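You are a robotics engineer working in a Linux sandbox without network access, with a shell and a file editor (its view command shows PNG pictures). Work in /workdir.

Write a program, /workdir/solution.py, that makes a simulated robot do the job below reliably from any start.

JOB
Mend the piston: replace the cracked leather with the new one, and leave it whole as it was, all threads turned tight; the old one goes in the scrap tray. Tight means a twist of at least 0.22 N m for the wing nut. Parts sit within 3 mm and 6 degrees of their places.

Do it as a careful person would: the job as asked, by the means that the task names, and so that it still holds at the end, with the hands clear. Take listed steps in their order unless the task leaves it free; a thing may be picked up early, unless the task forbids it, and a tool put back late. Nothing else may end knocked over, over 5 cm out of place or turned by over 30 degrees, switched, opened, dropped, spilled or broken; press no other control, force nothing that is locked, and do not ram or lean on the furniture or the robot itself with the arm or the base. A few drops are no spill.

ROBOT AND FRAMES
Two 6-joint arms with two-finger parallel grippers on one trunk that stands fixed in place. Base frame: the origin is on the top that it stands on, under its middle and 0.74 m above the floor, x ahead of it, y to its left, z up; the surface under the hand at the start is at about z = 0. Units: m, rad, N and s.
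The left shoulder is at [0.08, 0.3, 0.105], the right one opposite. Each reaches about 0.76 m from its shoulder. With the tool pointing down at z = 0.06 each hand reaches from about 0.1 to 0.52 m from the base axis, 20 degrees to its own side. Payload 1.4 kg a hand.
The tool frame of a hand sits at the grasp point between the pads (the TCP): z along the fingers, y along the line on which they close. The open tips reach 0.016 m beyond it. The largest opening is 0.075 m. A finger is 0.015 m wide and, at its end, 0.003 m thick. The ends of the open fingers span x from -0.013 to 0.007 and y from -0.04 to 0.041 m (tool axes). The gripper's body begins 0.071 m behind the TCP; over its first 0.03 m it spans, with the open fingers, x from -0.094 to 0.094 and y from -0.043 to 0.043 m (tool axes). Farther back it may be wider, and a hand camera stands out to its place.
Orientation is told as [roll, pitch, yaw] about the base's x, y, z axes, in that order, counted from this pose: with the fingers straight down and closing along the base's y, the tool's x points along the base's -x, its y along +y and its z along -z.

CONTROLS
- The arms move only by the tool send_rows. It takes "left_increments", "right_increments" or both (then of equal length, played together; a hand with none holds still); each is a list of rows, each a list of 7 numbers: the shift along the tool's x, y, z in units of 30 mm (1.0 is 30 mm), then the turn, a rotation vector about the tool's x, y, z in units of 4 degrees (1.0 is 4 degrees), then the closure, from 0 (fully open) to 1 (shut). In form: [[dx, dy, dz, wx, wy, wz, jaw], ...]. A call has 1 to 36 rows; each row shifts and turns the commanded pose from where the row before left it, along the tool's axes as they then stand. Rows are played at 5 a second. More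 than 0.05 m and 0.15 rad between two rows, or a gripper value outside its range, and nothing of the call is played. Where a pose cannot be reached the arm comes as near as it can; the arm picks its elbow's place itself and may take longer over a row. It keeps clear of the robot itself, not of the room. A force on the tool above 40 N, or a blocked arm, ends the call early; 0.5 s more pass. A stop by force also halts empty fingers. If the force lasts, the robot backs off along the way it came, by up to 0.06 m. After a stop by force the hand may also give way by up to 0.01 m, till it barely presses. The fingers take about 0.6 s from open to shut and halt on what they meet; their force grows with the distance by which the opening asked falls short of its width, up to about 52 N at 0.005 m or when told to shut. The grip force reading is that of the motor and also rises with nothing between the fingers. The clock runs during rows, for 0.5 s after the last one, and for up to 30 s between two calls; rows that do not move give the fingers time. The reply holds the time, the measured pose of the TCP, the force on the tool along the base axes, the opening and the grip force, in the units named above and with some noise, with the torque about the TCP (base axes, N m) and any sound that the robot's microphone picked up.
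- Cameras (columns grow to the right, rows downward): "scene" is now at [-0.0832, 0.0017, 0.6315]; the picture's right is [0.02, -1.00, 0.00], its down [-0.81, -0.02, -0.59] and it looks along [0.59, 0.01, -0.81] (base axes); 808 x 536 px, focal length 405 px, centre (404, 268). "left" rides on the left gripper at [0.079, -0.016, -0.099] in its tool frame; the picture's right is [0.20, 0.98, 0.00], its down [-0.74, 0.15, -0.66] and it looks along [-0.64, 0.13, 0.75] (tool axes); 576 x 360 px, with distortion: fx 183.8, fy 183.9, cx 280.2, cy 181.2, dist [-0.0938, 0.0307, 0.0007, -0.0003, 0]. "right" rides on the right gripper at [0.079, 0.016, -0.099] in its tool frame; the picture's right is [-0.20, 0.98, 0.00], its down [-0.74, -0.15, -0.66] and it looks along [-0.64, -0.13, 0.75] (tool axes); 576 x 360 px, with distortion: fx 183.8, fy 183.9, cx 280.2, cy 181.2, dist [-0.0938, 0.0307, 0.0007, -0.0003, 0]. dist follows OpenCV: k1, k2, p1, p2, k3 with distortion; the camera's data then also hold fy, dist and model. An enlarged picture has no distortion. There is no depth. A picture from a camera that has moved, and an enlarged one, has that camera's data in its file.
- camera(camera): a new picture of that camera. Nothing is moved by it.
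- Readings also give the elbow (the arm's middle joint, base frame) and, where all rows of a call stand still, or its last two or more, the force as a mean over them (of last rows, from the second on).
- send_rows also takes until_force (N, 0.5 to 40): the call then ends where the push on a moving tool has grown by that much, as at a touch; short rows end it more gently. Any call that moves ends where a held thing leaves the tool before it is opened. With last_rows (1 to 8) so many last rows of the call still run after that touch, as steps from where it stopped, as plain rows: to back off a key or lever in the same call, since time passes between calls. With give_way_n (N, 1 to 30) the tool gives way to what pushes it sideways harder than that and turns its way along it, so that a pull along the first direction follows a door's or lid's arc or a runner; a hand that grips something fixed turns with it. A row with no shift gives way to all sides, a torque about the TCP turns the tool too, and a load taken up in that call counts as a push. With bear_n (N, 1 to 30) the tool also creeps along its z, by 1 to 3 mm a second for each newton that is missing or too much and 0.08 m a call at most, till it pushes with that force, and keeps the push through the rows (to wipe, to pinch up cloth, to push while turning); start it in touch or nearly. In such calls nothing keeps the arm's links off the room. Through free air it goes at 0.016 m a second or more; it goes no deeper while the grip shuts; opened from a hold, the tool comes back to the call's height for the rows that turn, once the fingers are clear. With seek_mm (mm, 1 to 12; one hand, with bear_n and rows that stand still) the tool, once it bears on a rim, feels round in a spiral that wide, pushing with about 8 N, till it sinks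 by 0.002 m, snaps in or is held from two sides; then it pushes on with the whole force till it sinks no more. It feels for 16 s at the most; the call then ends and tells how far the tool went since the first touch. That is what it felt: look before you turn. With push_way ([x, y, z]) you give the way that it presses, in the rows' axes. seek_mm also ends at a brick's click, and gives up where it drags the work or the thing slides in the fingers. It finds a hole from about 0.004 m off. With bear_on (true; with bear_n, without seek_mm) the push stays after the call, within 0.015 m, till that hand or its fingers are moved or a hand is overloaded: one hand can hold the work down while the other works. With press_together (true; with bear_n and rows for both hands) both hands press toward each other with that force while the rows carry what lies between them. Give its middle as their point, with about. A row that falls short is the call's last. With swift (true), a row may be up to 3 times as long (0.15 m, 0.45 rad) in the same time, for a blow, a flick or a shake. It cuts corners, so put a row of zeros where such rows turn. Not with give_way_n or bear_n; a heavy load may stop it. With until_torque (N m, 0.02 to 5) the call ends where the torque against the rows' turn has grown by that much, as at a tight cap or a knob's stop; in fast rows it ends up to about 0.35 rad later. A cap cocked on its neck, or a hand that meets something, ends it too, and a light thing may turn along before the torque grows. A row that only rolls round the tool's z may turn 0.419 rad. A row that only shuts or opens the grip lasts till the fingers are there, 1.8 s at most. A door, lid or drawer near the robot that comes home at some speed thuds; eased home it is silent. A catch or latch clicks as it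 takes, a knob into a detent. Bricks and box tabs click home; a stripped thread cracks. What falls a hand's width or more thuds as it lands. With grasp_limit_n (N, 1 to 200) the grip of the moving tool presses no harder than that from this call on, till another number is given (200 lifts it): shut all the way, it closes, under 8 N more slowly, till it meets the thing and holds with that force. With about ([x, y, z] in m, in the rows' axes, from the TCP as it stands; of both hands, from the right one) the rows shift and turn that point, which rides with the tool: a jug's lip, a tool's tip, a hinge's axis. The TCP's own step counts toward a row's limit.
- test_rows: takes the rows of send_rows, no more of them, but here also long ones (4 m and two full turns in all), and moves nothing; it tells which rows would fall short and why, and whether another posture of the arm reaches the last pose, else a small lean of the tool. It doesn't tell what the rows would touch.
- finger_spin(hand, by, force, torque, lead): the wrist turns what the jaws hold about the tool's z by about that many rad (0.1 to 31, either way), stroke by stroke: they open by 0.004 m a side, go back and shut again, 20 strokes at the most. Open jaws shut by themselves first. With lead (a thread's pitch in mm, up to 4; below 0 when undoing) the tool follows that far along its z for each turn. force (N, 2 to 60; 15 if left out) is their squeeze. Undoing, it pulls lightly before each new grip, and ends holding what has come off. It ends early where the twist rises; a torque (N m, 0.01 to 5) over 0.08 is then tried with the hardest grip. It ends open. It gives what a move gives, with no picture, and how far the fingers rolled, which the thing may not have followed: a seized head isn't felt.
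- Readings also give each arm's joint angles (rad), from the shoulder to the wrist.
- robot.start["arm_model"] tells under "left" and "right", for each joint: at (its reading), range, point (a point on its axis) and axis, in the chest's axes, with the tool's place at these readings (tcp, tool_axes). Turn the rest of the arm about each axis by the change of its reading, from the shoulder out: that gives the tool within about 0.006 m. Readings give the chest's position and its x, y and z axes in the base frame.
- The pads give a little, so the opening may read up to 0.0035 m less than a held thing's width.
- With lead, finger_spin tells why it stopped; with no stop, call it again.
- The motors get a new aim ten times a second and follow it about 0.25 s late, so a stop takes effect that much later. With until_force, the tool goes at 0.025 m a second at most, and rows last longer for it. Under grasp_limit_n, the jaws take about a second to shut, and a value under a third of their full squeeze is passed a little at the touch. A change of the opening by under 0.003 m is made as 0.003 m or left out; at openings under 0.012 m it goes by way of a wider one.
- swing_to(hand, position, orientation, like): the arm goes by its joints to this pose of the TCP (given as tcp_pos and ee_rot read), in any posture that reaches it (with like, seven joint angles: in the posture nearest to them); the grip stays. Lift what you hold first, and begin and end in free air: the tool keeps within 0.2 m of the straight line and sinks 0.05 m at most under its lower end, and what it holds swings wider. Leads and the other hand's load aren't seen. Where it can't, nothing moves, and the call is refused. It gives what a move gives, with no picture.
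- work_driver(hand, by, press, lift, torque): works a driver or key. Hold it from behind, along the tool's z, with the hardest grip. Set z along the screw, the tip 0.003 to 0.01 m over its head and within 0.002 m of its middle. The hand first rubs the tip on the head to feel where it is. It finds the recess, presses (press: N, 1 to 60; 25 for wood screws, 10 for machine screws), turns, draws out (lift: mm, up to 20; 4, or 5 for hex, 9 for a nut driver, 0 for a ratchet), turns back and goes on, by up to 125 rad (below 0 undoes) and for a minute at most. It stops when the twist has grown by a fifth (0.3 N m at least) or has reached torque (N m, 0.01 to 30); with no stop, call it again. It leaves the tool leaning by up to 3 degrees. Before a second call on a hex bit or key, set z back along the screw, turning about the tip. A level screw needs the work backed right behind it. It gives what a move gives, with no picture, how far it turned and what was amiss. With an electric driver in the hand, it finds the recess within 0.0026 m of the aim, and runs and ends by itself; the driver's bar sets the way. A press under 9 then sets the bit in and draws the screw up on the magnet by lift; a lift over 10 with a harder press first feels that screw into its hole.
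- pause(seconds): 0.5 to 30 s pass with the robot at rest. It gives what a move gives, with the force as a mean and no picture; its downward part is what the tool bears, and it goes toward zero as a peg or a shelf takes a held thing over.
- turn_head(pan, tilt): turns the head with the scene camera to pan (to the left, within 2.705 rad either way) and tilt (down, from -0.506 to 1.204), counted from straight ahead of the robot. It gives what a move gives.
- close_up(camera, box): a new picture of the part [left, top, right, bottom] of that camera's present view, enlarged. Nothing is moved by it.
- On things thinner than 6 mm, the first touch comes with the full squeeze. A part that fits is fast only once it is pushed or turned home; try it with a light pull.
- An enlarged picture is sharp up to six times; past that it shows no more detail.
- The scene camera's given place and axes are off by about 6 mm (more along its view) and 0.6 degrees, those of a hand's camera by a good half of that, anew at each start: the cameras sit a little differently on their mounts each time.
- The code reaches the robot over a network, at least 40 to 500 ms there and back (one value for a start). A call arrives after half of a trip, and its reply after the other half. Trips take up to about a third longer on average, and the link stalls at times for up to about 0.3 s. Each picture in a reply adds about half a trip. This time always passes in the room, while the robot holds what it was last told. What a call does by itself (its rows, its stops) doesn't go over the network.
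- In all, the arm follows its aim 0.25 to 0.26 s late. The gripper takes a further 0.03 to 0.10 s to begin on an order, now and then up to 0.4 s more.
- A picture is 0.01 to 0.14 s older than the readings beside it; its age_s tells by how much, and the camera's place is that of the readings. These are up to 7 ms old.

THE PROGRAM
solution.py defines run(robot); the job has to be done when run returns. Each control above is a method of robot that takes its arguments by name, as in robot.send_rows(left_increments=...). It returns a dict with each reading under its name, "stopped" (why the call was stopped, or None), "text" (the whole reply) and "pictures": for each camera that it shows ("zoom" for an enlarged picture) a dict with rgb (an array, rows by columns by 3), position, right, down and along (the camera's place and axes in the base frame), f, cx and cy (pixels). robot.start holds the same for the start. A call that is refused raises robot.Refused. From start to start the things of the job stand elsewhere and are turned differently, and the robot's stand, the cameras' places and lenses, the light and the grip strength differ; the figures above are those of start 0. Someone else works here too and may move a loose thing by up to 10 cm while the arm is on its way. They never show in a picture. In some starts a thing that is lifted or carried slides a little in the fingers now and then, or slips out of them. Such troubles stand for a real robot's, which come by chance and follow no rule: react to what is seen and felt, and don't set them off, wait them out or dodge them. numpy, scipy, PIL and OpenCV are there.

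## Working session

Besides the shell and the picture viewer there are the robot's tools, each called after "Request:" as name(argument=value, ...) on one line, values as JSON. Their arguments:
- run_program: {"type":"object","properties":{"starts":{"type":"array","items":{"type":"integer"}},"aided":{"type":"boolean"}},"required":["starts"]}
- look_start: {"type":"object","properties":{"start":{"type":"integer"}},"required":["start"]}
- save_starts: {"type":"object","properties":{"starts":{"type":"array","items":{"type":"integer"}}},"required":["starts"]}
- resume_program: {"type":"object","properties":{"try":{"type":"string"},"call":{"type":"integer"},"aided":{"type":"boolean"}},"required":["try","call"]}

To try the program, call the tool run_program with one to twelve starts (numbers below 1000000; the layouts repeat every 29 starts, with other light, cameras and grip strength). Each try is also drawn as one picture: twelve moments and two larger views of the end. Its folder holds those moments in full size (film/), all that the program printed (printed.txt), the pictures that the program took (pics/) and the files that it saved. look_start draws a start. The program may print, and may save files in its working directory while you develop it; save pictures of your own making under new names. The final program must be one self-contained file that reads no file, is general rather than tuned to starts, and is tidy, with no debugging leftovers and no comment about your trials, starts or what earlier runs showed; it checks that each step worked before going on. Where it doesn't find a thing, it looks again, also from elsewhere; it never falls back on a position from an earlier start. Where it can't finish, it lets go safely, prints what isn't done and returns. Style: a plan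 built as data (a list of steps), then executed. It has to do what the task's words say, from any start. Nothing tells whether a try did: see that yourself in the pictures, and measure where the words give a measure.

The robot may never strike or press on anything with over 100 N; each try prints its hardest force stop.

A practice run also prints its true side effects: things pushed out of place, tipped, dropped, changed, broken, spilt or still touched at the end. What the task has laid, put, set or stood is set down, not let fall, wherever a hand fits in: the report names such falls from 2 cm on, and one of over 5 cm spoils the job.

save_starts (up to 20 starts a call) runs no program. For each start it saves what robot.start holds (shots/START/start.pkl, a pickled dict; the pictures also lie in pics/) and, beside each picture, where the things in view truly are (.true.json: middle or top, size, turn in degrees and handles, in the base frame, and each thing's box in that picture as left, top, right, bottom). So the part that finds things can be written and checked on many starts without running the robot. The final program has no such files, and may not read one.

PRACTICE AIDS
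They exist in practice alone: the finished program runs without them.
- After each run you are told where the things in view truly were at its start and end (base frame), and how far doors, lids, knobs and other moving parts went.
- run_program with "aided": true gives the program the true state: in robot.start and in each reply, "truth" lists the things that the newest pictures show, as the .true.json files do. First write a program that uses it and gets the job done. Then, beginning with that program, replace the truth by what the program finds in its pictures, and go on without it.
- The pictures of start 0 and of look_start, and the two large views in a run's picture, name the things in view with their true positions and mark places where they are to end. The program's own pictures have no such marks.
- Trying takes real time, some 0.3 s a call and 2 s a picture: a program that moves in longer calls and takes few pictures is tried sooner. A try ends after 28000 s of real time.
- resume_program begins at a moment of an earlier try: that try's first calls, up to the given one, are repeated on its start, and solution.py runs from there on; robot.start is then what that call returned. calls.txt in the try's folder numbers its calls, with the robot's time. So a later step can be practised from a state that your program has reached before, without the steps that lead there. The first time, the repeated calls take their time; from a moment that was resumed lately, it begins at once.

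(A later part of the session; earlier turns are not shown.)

```bash
cd /workdir/runs && ls 025_start34 | grep -v jpg; grep -n -v "  mv\| see " 025_start34/log.txt | cut -c1-170 | head -120
```

```text
calls.txt
film
film.png
log.txt
pics
printed.txt
shots.pkl
solution.py
1: > survey t=0/0
2:  > find piston t=0/14
6:  < find P[293 -47   0]
7:  > go left P[250 389 160] t=0/31
10:  > go right P[ 250 -389  160] t=18/34
13:  > find scrap tray t=22/37
17:  < find P[ 252 -312    1]
18:  > find new leather t=22/75
22:  < find P[258  78   0]
23: > set_aside wing nut t=22/81
24:  > lift_off wing nut t=22/81
25:   > unscrew t=22/81
26:    > surround_nut 0.142 -1.571 t=22/81
27:     > go right P[291 -49 213] t=44/82
40:    > grasp_nut -1.571 -1.571 0.1415 t=67/105
45:       shut gap 22.9 36.9
46:    < grasp_nut (0.7067,0.1415)
48:    > grasp_nut 1.571 -1.571 0.1415 t=82/125
53:       shut gap 22.9 36.9
54:    < grasp_nut (-1.604,0.1423)
56:    > grasp_nut 1.571 -1.571 0.1423 t=101/143
61:       shut gap 22.9 36.9
62:    < grasp_nut (-1.591,0.143)
64:    > grasp_nut 1.571 -1.571 0.143 t=120/162
69:       shut gap 22.9 36.9
70:    < grasp_nut (-1.597,0.1439)
72:    > grasp_nut 1.571 -1.571 0.1439 t=139/182
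77:       shut gap 22.9 37.0
78:    < grasp_nut (-1.596,0.1444)
80:    > grasp_nut 1.571 -1.571 0.1444 t=158/201
85:       shut gap 22.9 36.3
86:    < grasp_nut (-1.591,0.1453)
88:    > grasp_nut 1.571 -1.571 0.1453 t=176/218
93:       shut gap 22.8 37.1
94:    < grasp_nut (-1.597,0.1459)
96:    > grasp_nut 1.571 -1.571 0.1459 t=195/237
101:       shut gap 22.9 37.3
102:    < grasp_nut (-1.609,0.1468)
104:    > grasp_nut 1.571 -1.571 0.1468 t=214/255
109:       shut gap 22.9 37.0
110:    < grasp_nut (-1.601,0.1473)
112:    > grasp_nut 1.571 -1.571 0.1473 t=233/272
117:       shut gap 22.9 35.8
118:    < grasp_nut (-1.603,0.1483)
120:    > grasp_nut 1.571 -1.571 0.1483 t=252/290
125:       shut gap 22.9 37.2
126:    < grasp_nut (-1.617,0.1489)
128:    > comes_free t=270/307
132:    < comes_free None
133:    > grasp_nut 1.571 -1.571 0.1489 t=274/312
138:       shut gap 22.9 36.9
139:    < grasp_nut (-1.605,0.1497)
141:    > comes_free t=291/328
145:    < comes_free None
146:    > grasp_nut 1.571 -1.571 0.1497 t=295/333
151:       shut gap 22.9 36.8
152:    < grasp_nut (-1.602,0.1505)
154:    > comes_free t=312/349
158:    < comes_free P[291 -57 159]
160:  > park right right t=316/355
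161:   > free_spot right right t=316/355
162:   < free_spot ([ 360. -200.    0.],0.3222)
163:   > go right P[ 360 -201   48] t=316/355
166:   > set_down right [ 360. -200.    0.] 0.3222 t=322/363
176: > set_aside collar t=335/376
177:  > lift_off collar t=335/376
178:   > go right P[289 -59 196] t=337/377
185:     shut gap 19.8 36.1
188:  > park right right t=352/395
189:   > free_spot right right t=352/395
190:   < free_spot ([ 400. -360.    0.],-0.174)
191:   > go right P[ 398 -360   50] t=352/395
194:   > set_down right [ 400. -360.    0.] -0.174 t=358/401
207: > set_aside valve weight t=374/416
208:  > lift_off valve weight t=374/416
209:   > go right P[289 -55 195] t=376/417
218:     shut gap 27.1 35.0
221:  > park right right t=395/439
222:   > free_spot right right t=395/439
223:   < free_spot ([ 160. -480.    0.],-1.062)
224:   > go right P[ 157 -476   63] t=395/439
227:   > set_down right [ 160. -480.    0.] -1.062 t=401/447
240: > set_aside valve disc t=419/466
241:  > lift_off valve disc t=419/466
242:   > go right P[290 -56 195] t=420/467
251:     shut gap 41.3 31.6
254:  > park right right t=441/489
255:   > free_spot right right t=441/489
256:   < free_spot ([ 320. -440.    0.],-0.493)
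257:   > go right P[ 313 -436   53] t=441/489
260:   > set_down right [ 320. -440.    0.] -0.493 t=448/498
274: > strip t=465/517
275:  > lift_off valve seat in the cracked leather t=465/517
276:   > go right P[291 -55 194] t=467/518
285:     shut gap 47.2 52.6
289:  > meeting t=489/544
290:  < meeting (P[360 -40 140],-0,0)
291:  > go right P[356 -75 139] t=489/544
295:  > go left P[354  32 146] t=499/563
303:    shut gap 55.2 15.8
304:     TEXT stopped in row 5 (left hand): the held thing left the tool; the commanded pose is now the measured one
310: > set_aside valve seat t=525/606
311:  > park right right t=525/606
312:   > free_spot right right t=525/606
313:   < free_spot ([ 400. -500.    0.],-0.531)
314:   > go left P[250 389 160] t=525/606
316:   > go right P[ 399 -497   69] t=533/617
319:   > set_down right [ 400. -500.    0.] -0.531 t=543/629
333: > scrap t=563/653
334:  > park left right t=563/653
335:   > free_spot left right t=563/653
336:   < free_spot ([ 160. -120.    0.],-1.075)
337:   > go right P[ 250 -389  160] t=563/653
339:   > go left P[ 158 -117   52] t=567/656
342:   > set_down left [ 160. -120.    0.] -1.075 t=575/666
351:  > pick_up right cracked leather . t=586/678
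352:   > go left P[250 389 160] t=588/679
354:   > go right P[ 160 -121   79] t=596/684
357:   > go right P[ 165 -119   37] t=601/688
366:     shut gap 51.4 0.5
```

```bash
cd /workdir/runs && sed -n '/> strip/,/> set_aside/p' 025_start34/log.txt | cut -c1-170 | head -70; nproc; free -g
```

```text
 > strip t=465/517
  > lift_off valve seat in the cracked leather t=465/517
   > go right P[291 -55 194] t=467/518
      mv r 28 P[291 -55 194] err [ 0.9 -1.   1.6] 0.1 F [-0.6 -0.5 -0.7] Tz 0.05 gap 72.2 sl 0.23
     see 056 rod3 0.85 at [288.2 -53.3 154. ] d [-3.4 -0.2  0.3] ax [-0.4 -0.4]
     mv r 9 P[285 -56 109] err [-1.  -0.8  4.1] 0.1 F [1.7 1.1 1.6] Tz -0.02 gap 72.2 sl 0.28
     see 057 rod3 0.86 at [289.7 -52.5 154.2] d [1.5 0.8 0.2] ax [0.  0.1]
     mv r 2 P[287 -55 103] err [-0.7 -0.7  2.7] 0.2 F [-2.4 -1.8  0.9] Tz -0.05 gap 72.2 sl 0.61
     see 058 rod3 0.85 at [291.2 -53.5 153.6] d [ 1.5 -1.  -0.5] ax [0.2 0.1]
     mv r 1 P[288 -56 102] err [-0.8 -0.8  1.2] 0.5 F [ 0.  -0.5 -0.2] Tz -0.03 gap 72.2 sl 0.63
     see 059 rod3 0.86 at [291.4 -53.4 153.8] d [0.2 0.1 0.2] ax [-0.1  0. ]
     shut gap 47.2 52.6
     mv r 24 P[288 -55 214] err [-0.2 -1.   4.5] 0.3 F [-1.4 -1.8 -4.1] Tz 0.03 gap 47.2 sl 0.22
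     see 060 pair 0.73 at [289.  -52.8 182.9] d [-0.4  0.7 -0. ] ax [-0.   0.1]
     see 060 seat 0.70 at [289.4 -52.6 185.8] d [-0.1  0.6 -0.2] ax [-0.1  0.1]
  > meeting t=489/544
  < meeting (P[360 -40 140],-0,0)
  > go right P[356 -75 139] t=489/544
     mv r 31 P[356 -75 139] err [-2.  -1.5  4.8] 1.0 F [ 0.   0.6 -1.1] Tz 0.00 gap 47.2 sl 0.11
    see 061 pair 0.75 at [357.8 -39.9 145.7] d [-0.3  0.9 -1.6] ax [ 0.2 -0.1]
    see 061 seat 0.73 at [358.2 -42.8 145.7] d [ 0.2  0.8 -1.8] ax [ 0.1 -0.1]
  > go left P[354  32 146] t=499/563
     mv l 28 P[354  32 146] err [ 3.6  2.6 -3. ] 0.8 F [ 0.1 -0.2  0.5] Tz 0.03 gap 75.0 sl 0.26
    see 062 pair 0.60 at [344.2 -35.7 154.6] d [-13.4   9.1  -4.3] ax [-0.3  3.1]
    mv l 11 P[340 -11 153] err [ 0.4 -0.8 -1.9] 0.4 F [-1.3  0.7  1.1] Tz -0.01 gap 75.0 sl 0.19
    see 063 pair 0.59 at [344.  -35.7 154.6] d [-0.3  0.1  0.1] ax [-0.2  0.4]
    mv l 5 P[340 -33 155] err [ 0.1  0.2 -0.5] 0.3 F [-1.3  1.3  0.4] Tz -0.02 gap 75.0 sl 0.19
    see 064 pair 0.57 at [343.8 -35.9 154. ] d [-0.2 -0.6  0.1] ax [-0.1  0.1]
    mv l 1 P[340 -33 154] err [ 1.  -0.2 -0.6] 0.2 F [-0.8  0.5  0.3] Tz 0.00 gap 75.0 sl 0.19
    shut gap 55.2 15.8
     TEXT stopped in row 5 (left hand): the held thing left the tool; the commanded pose is now the measured one
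    mv l 3 P[340 -21 153] err [-0.8  0.2 -0.8] 0.1 F [ 1.6 -0.8 -0.9] Tz 0.02 gap 52.2 sl 0.18
    mv l 14 P[340   7 151] err [-0.2  2.3 -1.2] 0.2 F [ 2.3 -1.7 -0.5] Tz 0.04 gap 52.2 sl 0.14
    see 065 pair 0.59 at [356.9 -40.  141.8] d [-1.  -3.9  0.1] ax [0.  0.3]
    see 065 seat 0.89 at [356.8 -43.1 141.8] d [-1.1 -3.9  0.1] ax [0.1 0.3]
    mv l 3 P[340  36 150] err [-1.1  2.1  0.2] 0.2 F [ 1.3 -0.4 -1.5] Tz 0.00 gap 52.2 sl 0.12
 > set_aside valve seat t=525/606
2
               total        used        free      shared  buff/cache   available
Mem:               3           0           3           0           0           3
Swap:              0           0           0
```

```bash
cd /workdir/runs && sed -n '366,$p' 025_start34/log.txt | cut -c1-170 | head -170
```

```text
     shut gap 51.4 0.5
     mv r 8 P[ 161 -125   52] err [-6.1 -5.9  1.7] 1.6 F [ 0.4 -0.2 -2.1] Tz 0.00 gap 51.4 sl 0.51
     see 075 old 0.53 at [ 163.4 -122.2   53.2] d [ 0.2 -0.8 -0.3] ax [-0.3  1. ]
  > go right P[ 242 -306  106] t=614/702
     mv r 13 P[ 242 -306  106] err [-5.2 -3.1  1.6] 1.7 F [ 0.3  0.3 -0.4] Tz -0.01 gap 51.4 sl 0.47
    see 076 tray 0.86 at [ 249.4 -314.9    1.3] d [-3.8 -1.4  0.4] ax [ 0.9 -1. ]
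  > go right P[ 242 -306   61] t=618/707
     mv r 6 P[ 242 -306   61] err [-5.  -4.3  4.8] 1.5 F [-0.2  0.2 -0.3] Tz 0.00 gap 51.4 sl 0.44
    see 077 tray 0.67 at [ 250.8 -315.4    1.5] d [ 0.9 -1.1  0.3] ax [0.1 0.8]
  > set_down right [ 250.8 -315.4    5.5] -0.863 0.064 t=622/712
     mv r 6 P[ 243 -307   38] err [-6.5 -1.7  0.5] 1.8 F [0.8 0.6 0.6] Tz 0.00 gap 51.4 sl 0.57
     mv r 2 P[ 243 -307   35] err [-6.3 -1.9  2.2] 1.5 F [0.8 0.2 1.3] Tz 0.01 gap 51.4 sl 0.56
     mv r 2 P[ 243 -307   32] err [-7.3 -1.7  1.6] 1.6 F [-1.   0.1 -0.1] Tz 0.03 gap 51.4 sl 0.55
     mv r 2 P[ 243 -307   29] err [-7.6 -2.8  1.5] 1.8 F [0.3 0.9 0.9] Tz 0.00 gap 51.4 sl 0.54
     mv r 2 P[ 243 -307   26] err [-7.3 -2.6  1.1] 1.7 F [-0.4 -0.7  0.6] Tz -0.01 gap 51.4 sl 0.53
     mv r 2 P[ 243 -307   23] err [-6.8 -2.6  1.6] 1.7 F [0.5 0.2 0.5] Tz -0.01 gap 51.4 sl 0.52
     mv r 2 P[ 243 -307   20] err [-8.  -2.2  0.9] 1.8 F [ 1.2 -0.2  0.5] Tz 0.04 gap 51.4 sl 0.51
     mv r 2 P[ 243 -307   17] err [-8.2 -2.6  3.4] 1.8 F [0.3 0.3 4.3] Tz -0.01 gap 51.3 sl 0.50
     mv r 3 P[ 243 -307   14] err [-6.3 -2.1  6.1] 1.2 F [-1.8 -0.4  6.4] Tz 0.05 gap 50.9 sl 0.49
     mv r 1 P[ 237 -309   21] err [-7.2 -2.7  1.8] 1.3 F [ 0.  -0.5  0.2] Tz -0.02 gap 53.0 sl 0.50
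     mv r 4 P[ 230 -311   62] err [-6.3 -2.3  2.2] 1.2 F [ 0.2 -0.8 -1.3] Tz 0.00 gap 64.0 sl 0.53
     see 078 old 0.51 at [ 239.  -322.7   21.1] d [-3.  -0.3  1.1] ax [1.1 1.7]
    see 079 tray 0.80 at [ 253.4 -315.7    1.5] d [ 1.8 -1.9  0. ] ax [-0.1  0.1]
 > fit new leather t=642/734
  > pick_up right new leather . t=642/734
   > go right P[234  91  67] t=645/736
      mv r 35 P[234  91  67] err [-4.  -4.2 -3.8] 1.8 F [-1.   0.2  0.8] Tz -0.03 gap 24.0 sl 0.04
     see 080 new 0.85 at [251.9  69.9   1.6] d [-6.4 -7.6  1.5] ax [ 2.1 -0.2]
   > go right P[229  83  37] t=653/742
      mv r 4 P[229  83  37] err [-5.6 -2.1 -1.2] 1.6 F [-0.7 -0.2  0.6] Tz -0.01 gap 24.0 sl 1.05
     see 081 new 0.68 at [254.1  68.9   1.7] d [ 2.2 -1.   0.2] ax [-0.  0.]
     mv r 4 P[231  82  21] err [-4.9 -4.1 -0.9] 1.4 F [-1.  -0.3  2.9] Tz -0.01 gap 24.0 sl 1.08
     see 082 new 0.64 at [254.9  68.7   1.4] d [ 0.8 -0.2 -0.3] ax [0.  0.1]
     mv r 2 P[232  82  21] err [-5.6 -3.9 -0.7] 1.4 F [-1.2 -1.8  3.4] Tz -0.03 gap 24.0 sl 1.08
     see 083 new 0.66 at [254.7  69.    1.5] d [-0.2  0.3  0.1] ax [0. 0.]
     mv r 2 P[232  82  21] err [-4.9 -3.3  0. ] 1.0 F [-1.1 -1.3  1. ] Tz -0.01 gap 24.0 sl 1.08
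     see 084 new 0.64 at [255.   69.1   1.6] d [0.3 0.1 0.1] ax [-0.1 -0.1]
     shut gap 3.5 52.8
     mv r 7 P[230  80  57] err [-4.8 -6.6 -6.6] 1.9 F [ 0.   0.3 -0.8] Tz 0.01 gap 3.4 sl 1.09
     see 085 new 0.46 at [246.9  60.5  31.1] d [-3.5  1.2  0.9] ax [-1.2  0.2]
  > align 0.8246 t=666/758
   > go right P[271 -40 203] t=666/758
      mv r 15 P[271 -40 203] err [-1.1  1.8 -2.7] 1.2 F [0.4 1.4 1. ] Tz -0.05 gap 3.4 sl 0.51
     see 086 new 0.71 at [291.  -51.7 180. ] d [ 0.2 -0.2 -1.1] ax [-0.4 -0.3]
     see 086 rod1 0.88 at [289.8 -54.5 152.1] d [-1.6 -1.1 -1.8] ax [ 1.  -0.1]
     FOOT [  0.1   2.8 179.9]
     mv r 5 P[269 -41 177] err [-1.  -1.6 -3. ] 1.9 F [1.5 1.3 1.9] Tz 0.01 gap 3.4 sl 0.53
     see 087 new 0.69 at [286.9 -56.6 153.3] d [-1.4  1.1  0.2] ax [ 0.1 -0.6]
     see 087 rod1 0.97 at [290.8 -54.3 151.8] d [ 1.1  0.2 -0.2] ax [-0.1 -0. ]
     FOOT [ -4.   -2.3 153.3]
     mv r 1 P[271 -40 176] err [-2.6 -1.5 -1.6] 1.6 F [1.  2.5 0.2] Tz 0.00 gap 3.4 sl 0.61
     see 088 new 0.66 at [289.4 -55.7 153.6] d [ 0.9 -0.8 -0.5] ax [-0.2 -0.2]
     see 088 rod1 0.95 at [290.  -53.5 152. ] d [-0.9  0.8  0.2] ax [-0.1  0. ]
     FOOT [ -0.6  -2.2 153.5]
     mv r 1 P[269 -39 176] err [-1.  -2.3 -2.5] 1.5 F [ 0.2 -0.1  0.9] Tz 0.00 gap 3.4 sl 0.61
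     see 089 new 0.65 at [289.1 -55.7 153.4] d [ 0.4  0.1 -0.1] ax [ 0.  -0.3]
     see 089 rod1 0.95 at [289.7 -53.2 151.9] d [-0.3  0.3 -0.1] ax [-0.1 -0. ]
     FOOT [ -0.7  -2.5 153.4]
     mv r 1 P[269 -39 176] err [-1.2 -2.  -2.3] 1.5 F [0.4 1.  0.7] Tz 0.04 gap 3.4 sl 0.61
     see 090 new 0.64 at [289.  -55.2 153.3] d [ 0.5 -0.3 -0.3] ax [-0.1 -0.2]
     see 090 rod1 0.96 at [289.7 -53.4 151.9] d [ 0.  -0.2  0. ] ax [-0.1 -0. ]
     FOOT [ -0.8  -1.8 153.4]
     mv r 1 P[268 -40 176] err [-0.9 -1.7 -2.6] 1.5 F [1.  0.3 1. ] Tz 0.04 gap 3.4 sl 0.60
     see 091 new 0.66 at [288.1 -55.4 153.4] d [-0.6  0.4  0.1] ax [ 0.1 -0.4]
     see 091 rod1 0.96 at [289.5 -53.5 152. ] d [-0.2 -0.1  0.1] ax [-0.1 -0. ]
     FOOT [ -1.5  -1.8 153.3]
    mv r 6 P[268 -39 163] err [-1.1 -0.7  0.3] 1.0 F [1.7 0.9 0.9] Tz 0.06 gap 3.4 sl 0.60
    see 092 new 0.62 at [288.3 -54.  142.5] d [ 0.6 -0.  -0.7] ax [-0.2 -0.4]
    see 092 rod1 0.92 at [289.4 -53.4 151.9] d [-0.2  0.1 -0.1] ax [-0.1 -0.1]
    FOOT [ -0.8  -0.7 142.6]
    mv r 6 P[267 -39 137] err [ 0.2 -0.5 -0.3] 0.7 F [1.7 0.7 0.9] Tz 0.04 gap 3.4 sl 0.66
    see 093 new 0.62 at [287.9 -53.8 115.8] d [-0.1  0.3  0.1] ax [ 0.2 -0.4]
    see 093 rod1 0.87 at [289.9 -53.6 152.4] d [ 0.5 -0.2  0.6] ax [ 0.1 -0.1]
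    FOOT [ -0.6  -0.4 115.3]
    mv r 6 P[266 -40 110] err [ 0.2 -0.3  0.2] 0.6 F [1.3 1.2 1.3] Tz 0.00 gap 3.4 sl 0.77
    see 094 new 0.62 at [286.6 -54.2  90.7] d [-1.3  0.5  0.3] ax [-0.1 -0.6]
    see 094 rod1 0.71 at [290.5 -53.4 151.7] d [ 0.7  0.2 -0.7] ax [-0.2 -0. ]
    FOOT [-2.  -1.1 90.9]
    mv r 6 P[267 -38  82] err [-1.1 -1.3  3.4] 0.4 F [1.1 0.2 4.4] Tz 0.02 gap 3.4 sl 0.88
    see 095 new 0.61 at [287.8 -53.5  65.9] d [ 1.6 -0.4 -0.2] ax [-0.2  0.2]
    see 095 rod1 0.54 at [290.3 -53.5 152.4] d [-0.3 -0.1  0.7] ax [-0.3  0. ]
    FOOT [-0.1 -0.4 65.5]
    mv r 1 P[266 -40  86] err [ 0.  -0.1  0.3] 0.0 F [ 0.1 -0.8 -0.5] Tz 0.02 gap 3.4 sl 0.95
    mv r 14 P[264 -42 192] err [-1.7 -1.9 -2.9] 2.0 F [-1.5 -0.9 -0.7] Tz -0.04 gap 24.4 sl 0.54
  > go right P[289 -56 193] t=699/801
     mv r 5 P[289 -56 193] err [-4.3 -2.  -1.6] 1.6 F [-2.1 -1.1 -1.6] Tz -0.05 gap 24.4 sl 0.27
    see 096 rod2 0.78 at [289.  -55.  152.5] d [-1.2 -1.5  0.1] ax [-0.6  0.2]
    see 097 rod2 0.77 at [289.7 -54.5 153.6] d [0.6 0.5 1.2] ax [0.9 0.7]
    see 097 new 0.72 at [287.1 -55.3  67.3] d [ 0.2  0.1 -0.3] ax [-0.3 -0.2]
 > fit valve seat t=701/805
  > pick_up right valve seat . t=701/805
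   > go right P[ 393 -503   84] t=704/806
      mv r 32 P[ 393 -503   84] err [-4.9 -3.   1.4] 1.6 F [-0.4  0.7  0.9] Tz -0.02 gap 72.1 sl 0.06
     see 098 seat 0.87 at [ 394.7 -503.3    0.8] d [-0.1 -0.1 -0.7] ax [ 0.1 -0.1]
   > go right P[ 393 -502   52] t=712/812
      mv r 4 P[ 393 -502   52] err [-5.  -5.4  7. ] 1.7 F [-0.1  0.   0.6] Tz 0.02 gap 72.1 sl 0.64
     see 099 seat 0.89 at [ 395.8 -503.     1.4] d [0.8 0.7 0.7] ax [-0. -0.]
     mv r 6 P[ 394 -502   33] err [-5.7 -2.9  1.5] 1.4 F [0.1 0.4 0.5] Tz 0.00 gap 72.1 sl 0.76
     see 100 seat 0.82 at [ 396.1 -502.4    1.2] d [-0.   0.7 -0.3] ax [ 0. -0.]
     mv r 2 P[ 394 -501   33] err [-5.6 -2.1  1.3] 1.5 F [0.1 0.4 0. ] Tz 0.01 gap 72.1 sl 0.84
     see 101 seat 0.83 at [ 396.2 -502.1    1.3] d [-0.1  0.3  0.1] ax [0. 0.]
     mv r 2 P[ 394 -501   33] err [-5.6 -1.9  0.7] 1.5 F [-0.4  0.4  0.6] Tz 0.02 gap 72.1 sl 0.84
     see 102 seat 0.82 at [ 396.1 -502.1    1.3] d [-0.   0.   0.1] ax [0. 0.]
     shut gap 47.2 53.3
     mv r 7 P[ 389 -502   68] err [-2.3 -3.3  4.2] 1.1 F [-0.3 -0.1 -3.3] Tz 0.01 gap 47.2 sl 0.71
     see 103 seat 0.90 at [ 392.  -508.7   40.6] d [ 0.3 -3.5  0.1] ax [0.1 0. ]
  > align 0.8256 t=726/827
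   > go right P[289 -57 214] t=726/827
      mv r 26 P[289 -57 214] err [-0.3 -1.  -1.6] 1.2 F [-0.9 -0.3 -2.8] Tz 0.03 gap 47.3 sl 0.14
     see 104 seat 0.96 at [291.3 -53.7 180.3] d [ 0.   0.7 -0.1] ax [0.1 0.1]
     see 104 rod2 0.85 at [288.9 -53.3 154.2] d [-2.5 -0.1  1.9] ax [0.1 0.2]
     FOOT [  1.4  -0.8 178.2]
     mv r 5 P[286 -58 190] err [-2.2  0.1 -1.9] 1.1 F [ 1.8  2.1 -0.1] Tz 0.00 gap 47.3 sl 0.15
     see 105 seat 0.96 at [286.6 -53.2 156.1] d [ 0.1  0.1 -0.1] ax [0.  0.1]
     see 105 rod2 0.82 at [289.1 -53.4 154.3] d [ 0.2 -0.1  0.1] ax [-0.1 -0. ]
     FOOT [ -2.6   0.2 153.8]
     mv r 1 P[286 -59 190] err [-1.9 -0.9 -1.3] 1.0 F [ 1.5  0.4 -1.5] Tz 0.02 gap 47.3 sl 0.25
     see 106 seat 0.96 at [287.1 -54.7 156.9] d [-0.1 -0.1 -0.1] ax [ 0.  -0.1]
     see 106 rod2 0.83 at [290.1 -54.4 154.2] d [ 1.  -1.  -0.1] ax [-0.1 -0. ]
     FOOT [ -3.1  -0.3 154.6]
     mv r 1 P[287 -59 190] err [-2.  -1.3 -1.2] 0.9 F [ 1.3  0.5 -1.2] Tz -0.01 gap 47.3 sl 0.25
     see 107 seat 0.93 at [288.  -56.  157.1] d [0.  0.  0.1] ax [-0.1  0.1]
     see 107 rod2 0.84 at [290.4 -54.6 154. ] d [ 0.3 -0.1 -0.2] ax [-0. -0.]
     FOOT [ -2.5  -1.4 155. ]
     mv r 1 P[287 -60 190] err [-3.1 -0.5 -0.7] 0.9 F [-0.3  0.7 -2. ] Tz -0.05 gap 47.3 sl 0.25
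     see 108 seat 0.95 at [287.3 -55.1 157. ] d [ 0.2 -0.  -0.3] ax [0.1 0. ]
     see 108 rod2 0.83 at [290.1 -54.2 153.8] d [-0.3  0.4 -0.2] ax [-0.  -0.1]
     FOOT [ -2.9  -0.9 155.1]
     mv r 1 P[287 -59 190] err [-1.6 -1.  -1. ] 0.7 F [ 0.7  1.2 -0.7] Tz -0.02 gap 47.3 sl 0.25
     see 109 seat 0.93 at [288.4 -55.2 157.1] d [0.1 0.1 0.3] ax [ 0.  -0.1]
     see 109 rod2 0.82 at [290.1 -54.6 154. ] d [ 0.  -0.4  0.2] ax [-0.1 -0. ]
     FOOT [ -1.8  -0.7 155. ]
    mv r 7 P[286 -60 177] err [-3.  -2.   8.7] 0.3 F [0.4 0.3 3.9] Tz 0.00 gap 47.3 sl 0.25
  > feel P[286 -60 177] 0.0015 t=746/854
     mv r 22 P[286 -60 177] err [-3.7 -1.   8.6] 0.5 F [1.3 0.3 3.6] Tz 0.02 gap 47.3 sl 0.30
  > feel P[286 -60 177] 0.003 t=751/860
     mv r 22 P[286 -60 177] err [-3.  -0.7  8.6] 0.7 F [0.6 0.  2.4] Tz 0.00 gap 47.3 sl 0.30
  > feel P[286 -60 177] 0.0045 t=756/866
     mv r 22 P[286 -60 177] err [-0.8  0.6 -2.3] 0.8 F [2.2 1.6 0.5] Tz 0.02 gap 47.3 sl 0.30
    see 110 seat 0.94 at [289.1 -54.5 142.7] d [-0.  -0.4 -0. ] ax [-0.6  0.2]
    see 110 rod2 0.80 at [289.3 -53.7 154.1] d [-0.8  0.9  0.1] ax [-0.2 -0.1]
    FOOT [  0.1  -0.7 140.6]
    mv r 5 P[285 -59 150] err [-0.2 -0.3  0.5] 0.4 F [ 1.8  1.7 -0.3] Tz 0.05 gap 47.2 sl 0.33
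    see 111 seat 0.89 at [288.1 -53.9 118.2] d [ 0.5  0.2 -0.1] ax [-0.8  0.1]
    see 111 rod2 0.73 at [289.4 -53.3 154.1] d [ 0.1  0.4 -0. ] ax [0.1 0. ]
    FOOT [ -0.1  -0.2 116.1]
    mv r 6 P[284 -59 125] err [ 0.4  0.2 -0.2] 0.1 F [ 1.7  2.1 -0.3] Tz -0.02 gap 47.2 sl 0.42
    see 112 seat 0.93 at [287.8 -53.4  92.9] d [0.2 0.4 0.1] ax [-0.3 -0. ]
    see 112 rod2 0.79 at [289.6 -52.9 154.1] d [0.2 0.5 0.1] ax [-0.  -0.1]
    FOOT [ 0.   0.  90.7]
    mv r 5 P[284 -59 100] err [0.6 0.3 2.7] 0.3 F [ 0.9 -0.3  2.7] Tz 0.02 gap 47.2 sl 0.51
    see 113 seat 0.68 at [288.2 -53.3  70.9] d [ 0.3 -0.3  0. ] ax [-0.4  0.1]
    see 113 rod2 0.70 at [289.7 -53.5 154.1] d [ 0.1 -0.6 -0. ] ax [-0.2 -0.3]
    FOOT [ 0.6  0.4 68.8]
    mv r 1 P[285 -59 103] err [-0.1  0.   0.3] 0.1 F [ 0.3  0.9 -2.4] Tz 0.03 gap 47.2 sl 0.58
    mv r 12 P[286 -59 193] err [-3.  -3.2 -3.3] 1.7 F [-2.5 -0.6 -1.7] Tz -0.05 gap 72.2 sl 0.27
  > go right P[289 -56 195] t=777/894
     mv r 3 P[289 -56 195] err [-2.9 -1.8 -5.7] 2.3 F [1.3 1.4 0.5] Tz 0.01 gap 72.2 sl 0.19
    see 114 rod3 0.84 at [289.2 -54.8 154.4] d [-0.6 -1.3  0.3] ax [0.  0.2]
    see 115 rod3 0.84 at [289.2 -54.7 154.4] d [0.1 0.1 0. ] ax [0.1 0.1]
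    see 115 seat 0.80 at [287.3 -55.1  71.2] d [ 0.3  0.3 -0.3] ax [-0.3 -0.3]
 > fit valve disc t=779/898
  > pick_up right valve disc . t=779/898
   > go right P[ 312 -436   62] t=782/899
      mv r 30 P[ 312 -436   62] err [-7.8 -4.2  2.1] 1.8 F [-0.7  0.5  0.8] Tz -0.04 gap 68.2 sl 0.10
     see 116 disc 0.77 at [ 313.7 -436.5    0.1] d [ 0.4  0.8 -0.5] ax [-0.  -0.2]
   > go right P[ 312 -435   30] t=789/905
      mv r 4 P[ 312 -435   30] err [-5.4 -4.1  4.7] 1.5 F [0.4 0.3 1.2] Tz 0.04 gap 68.2 sl 0.77
     see 117 disc 0.72 at [ 314.7 -437.     0.3] d [1.1 0.  0.3] ax [ 1.4 -0.3]
     mv r 4 P[ 313 -436   16] err [-7.5 -2.5  2.2] 1.5 F [-0.2  0.9  1.1] Tz 0.02 gap 68.2 sl 0.83
```

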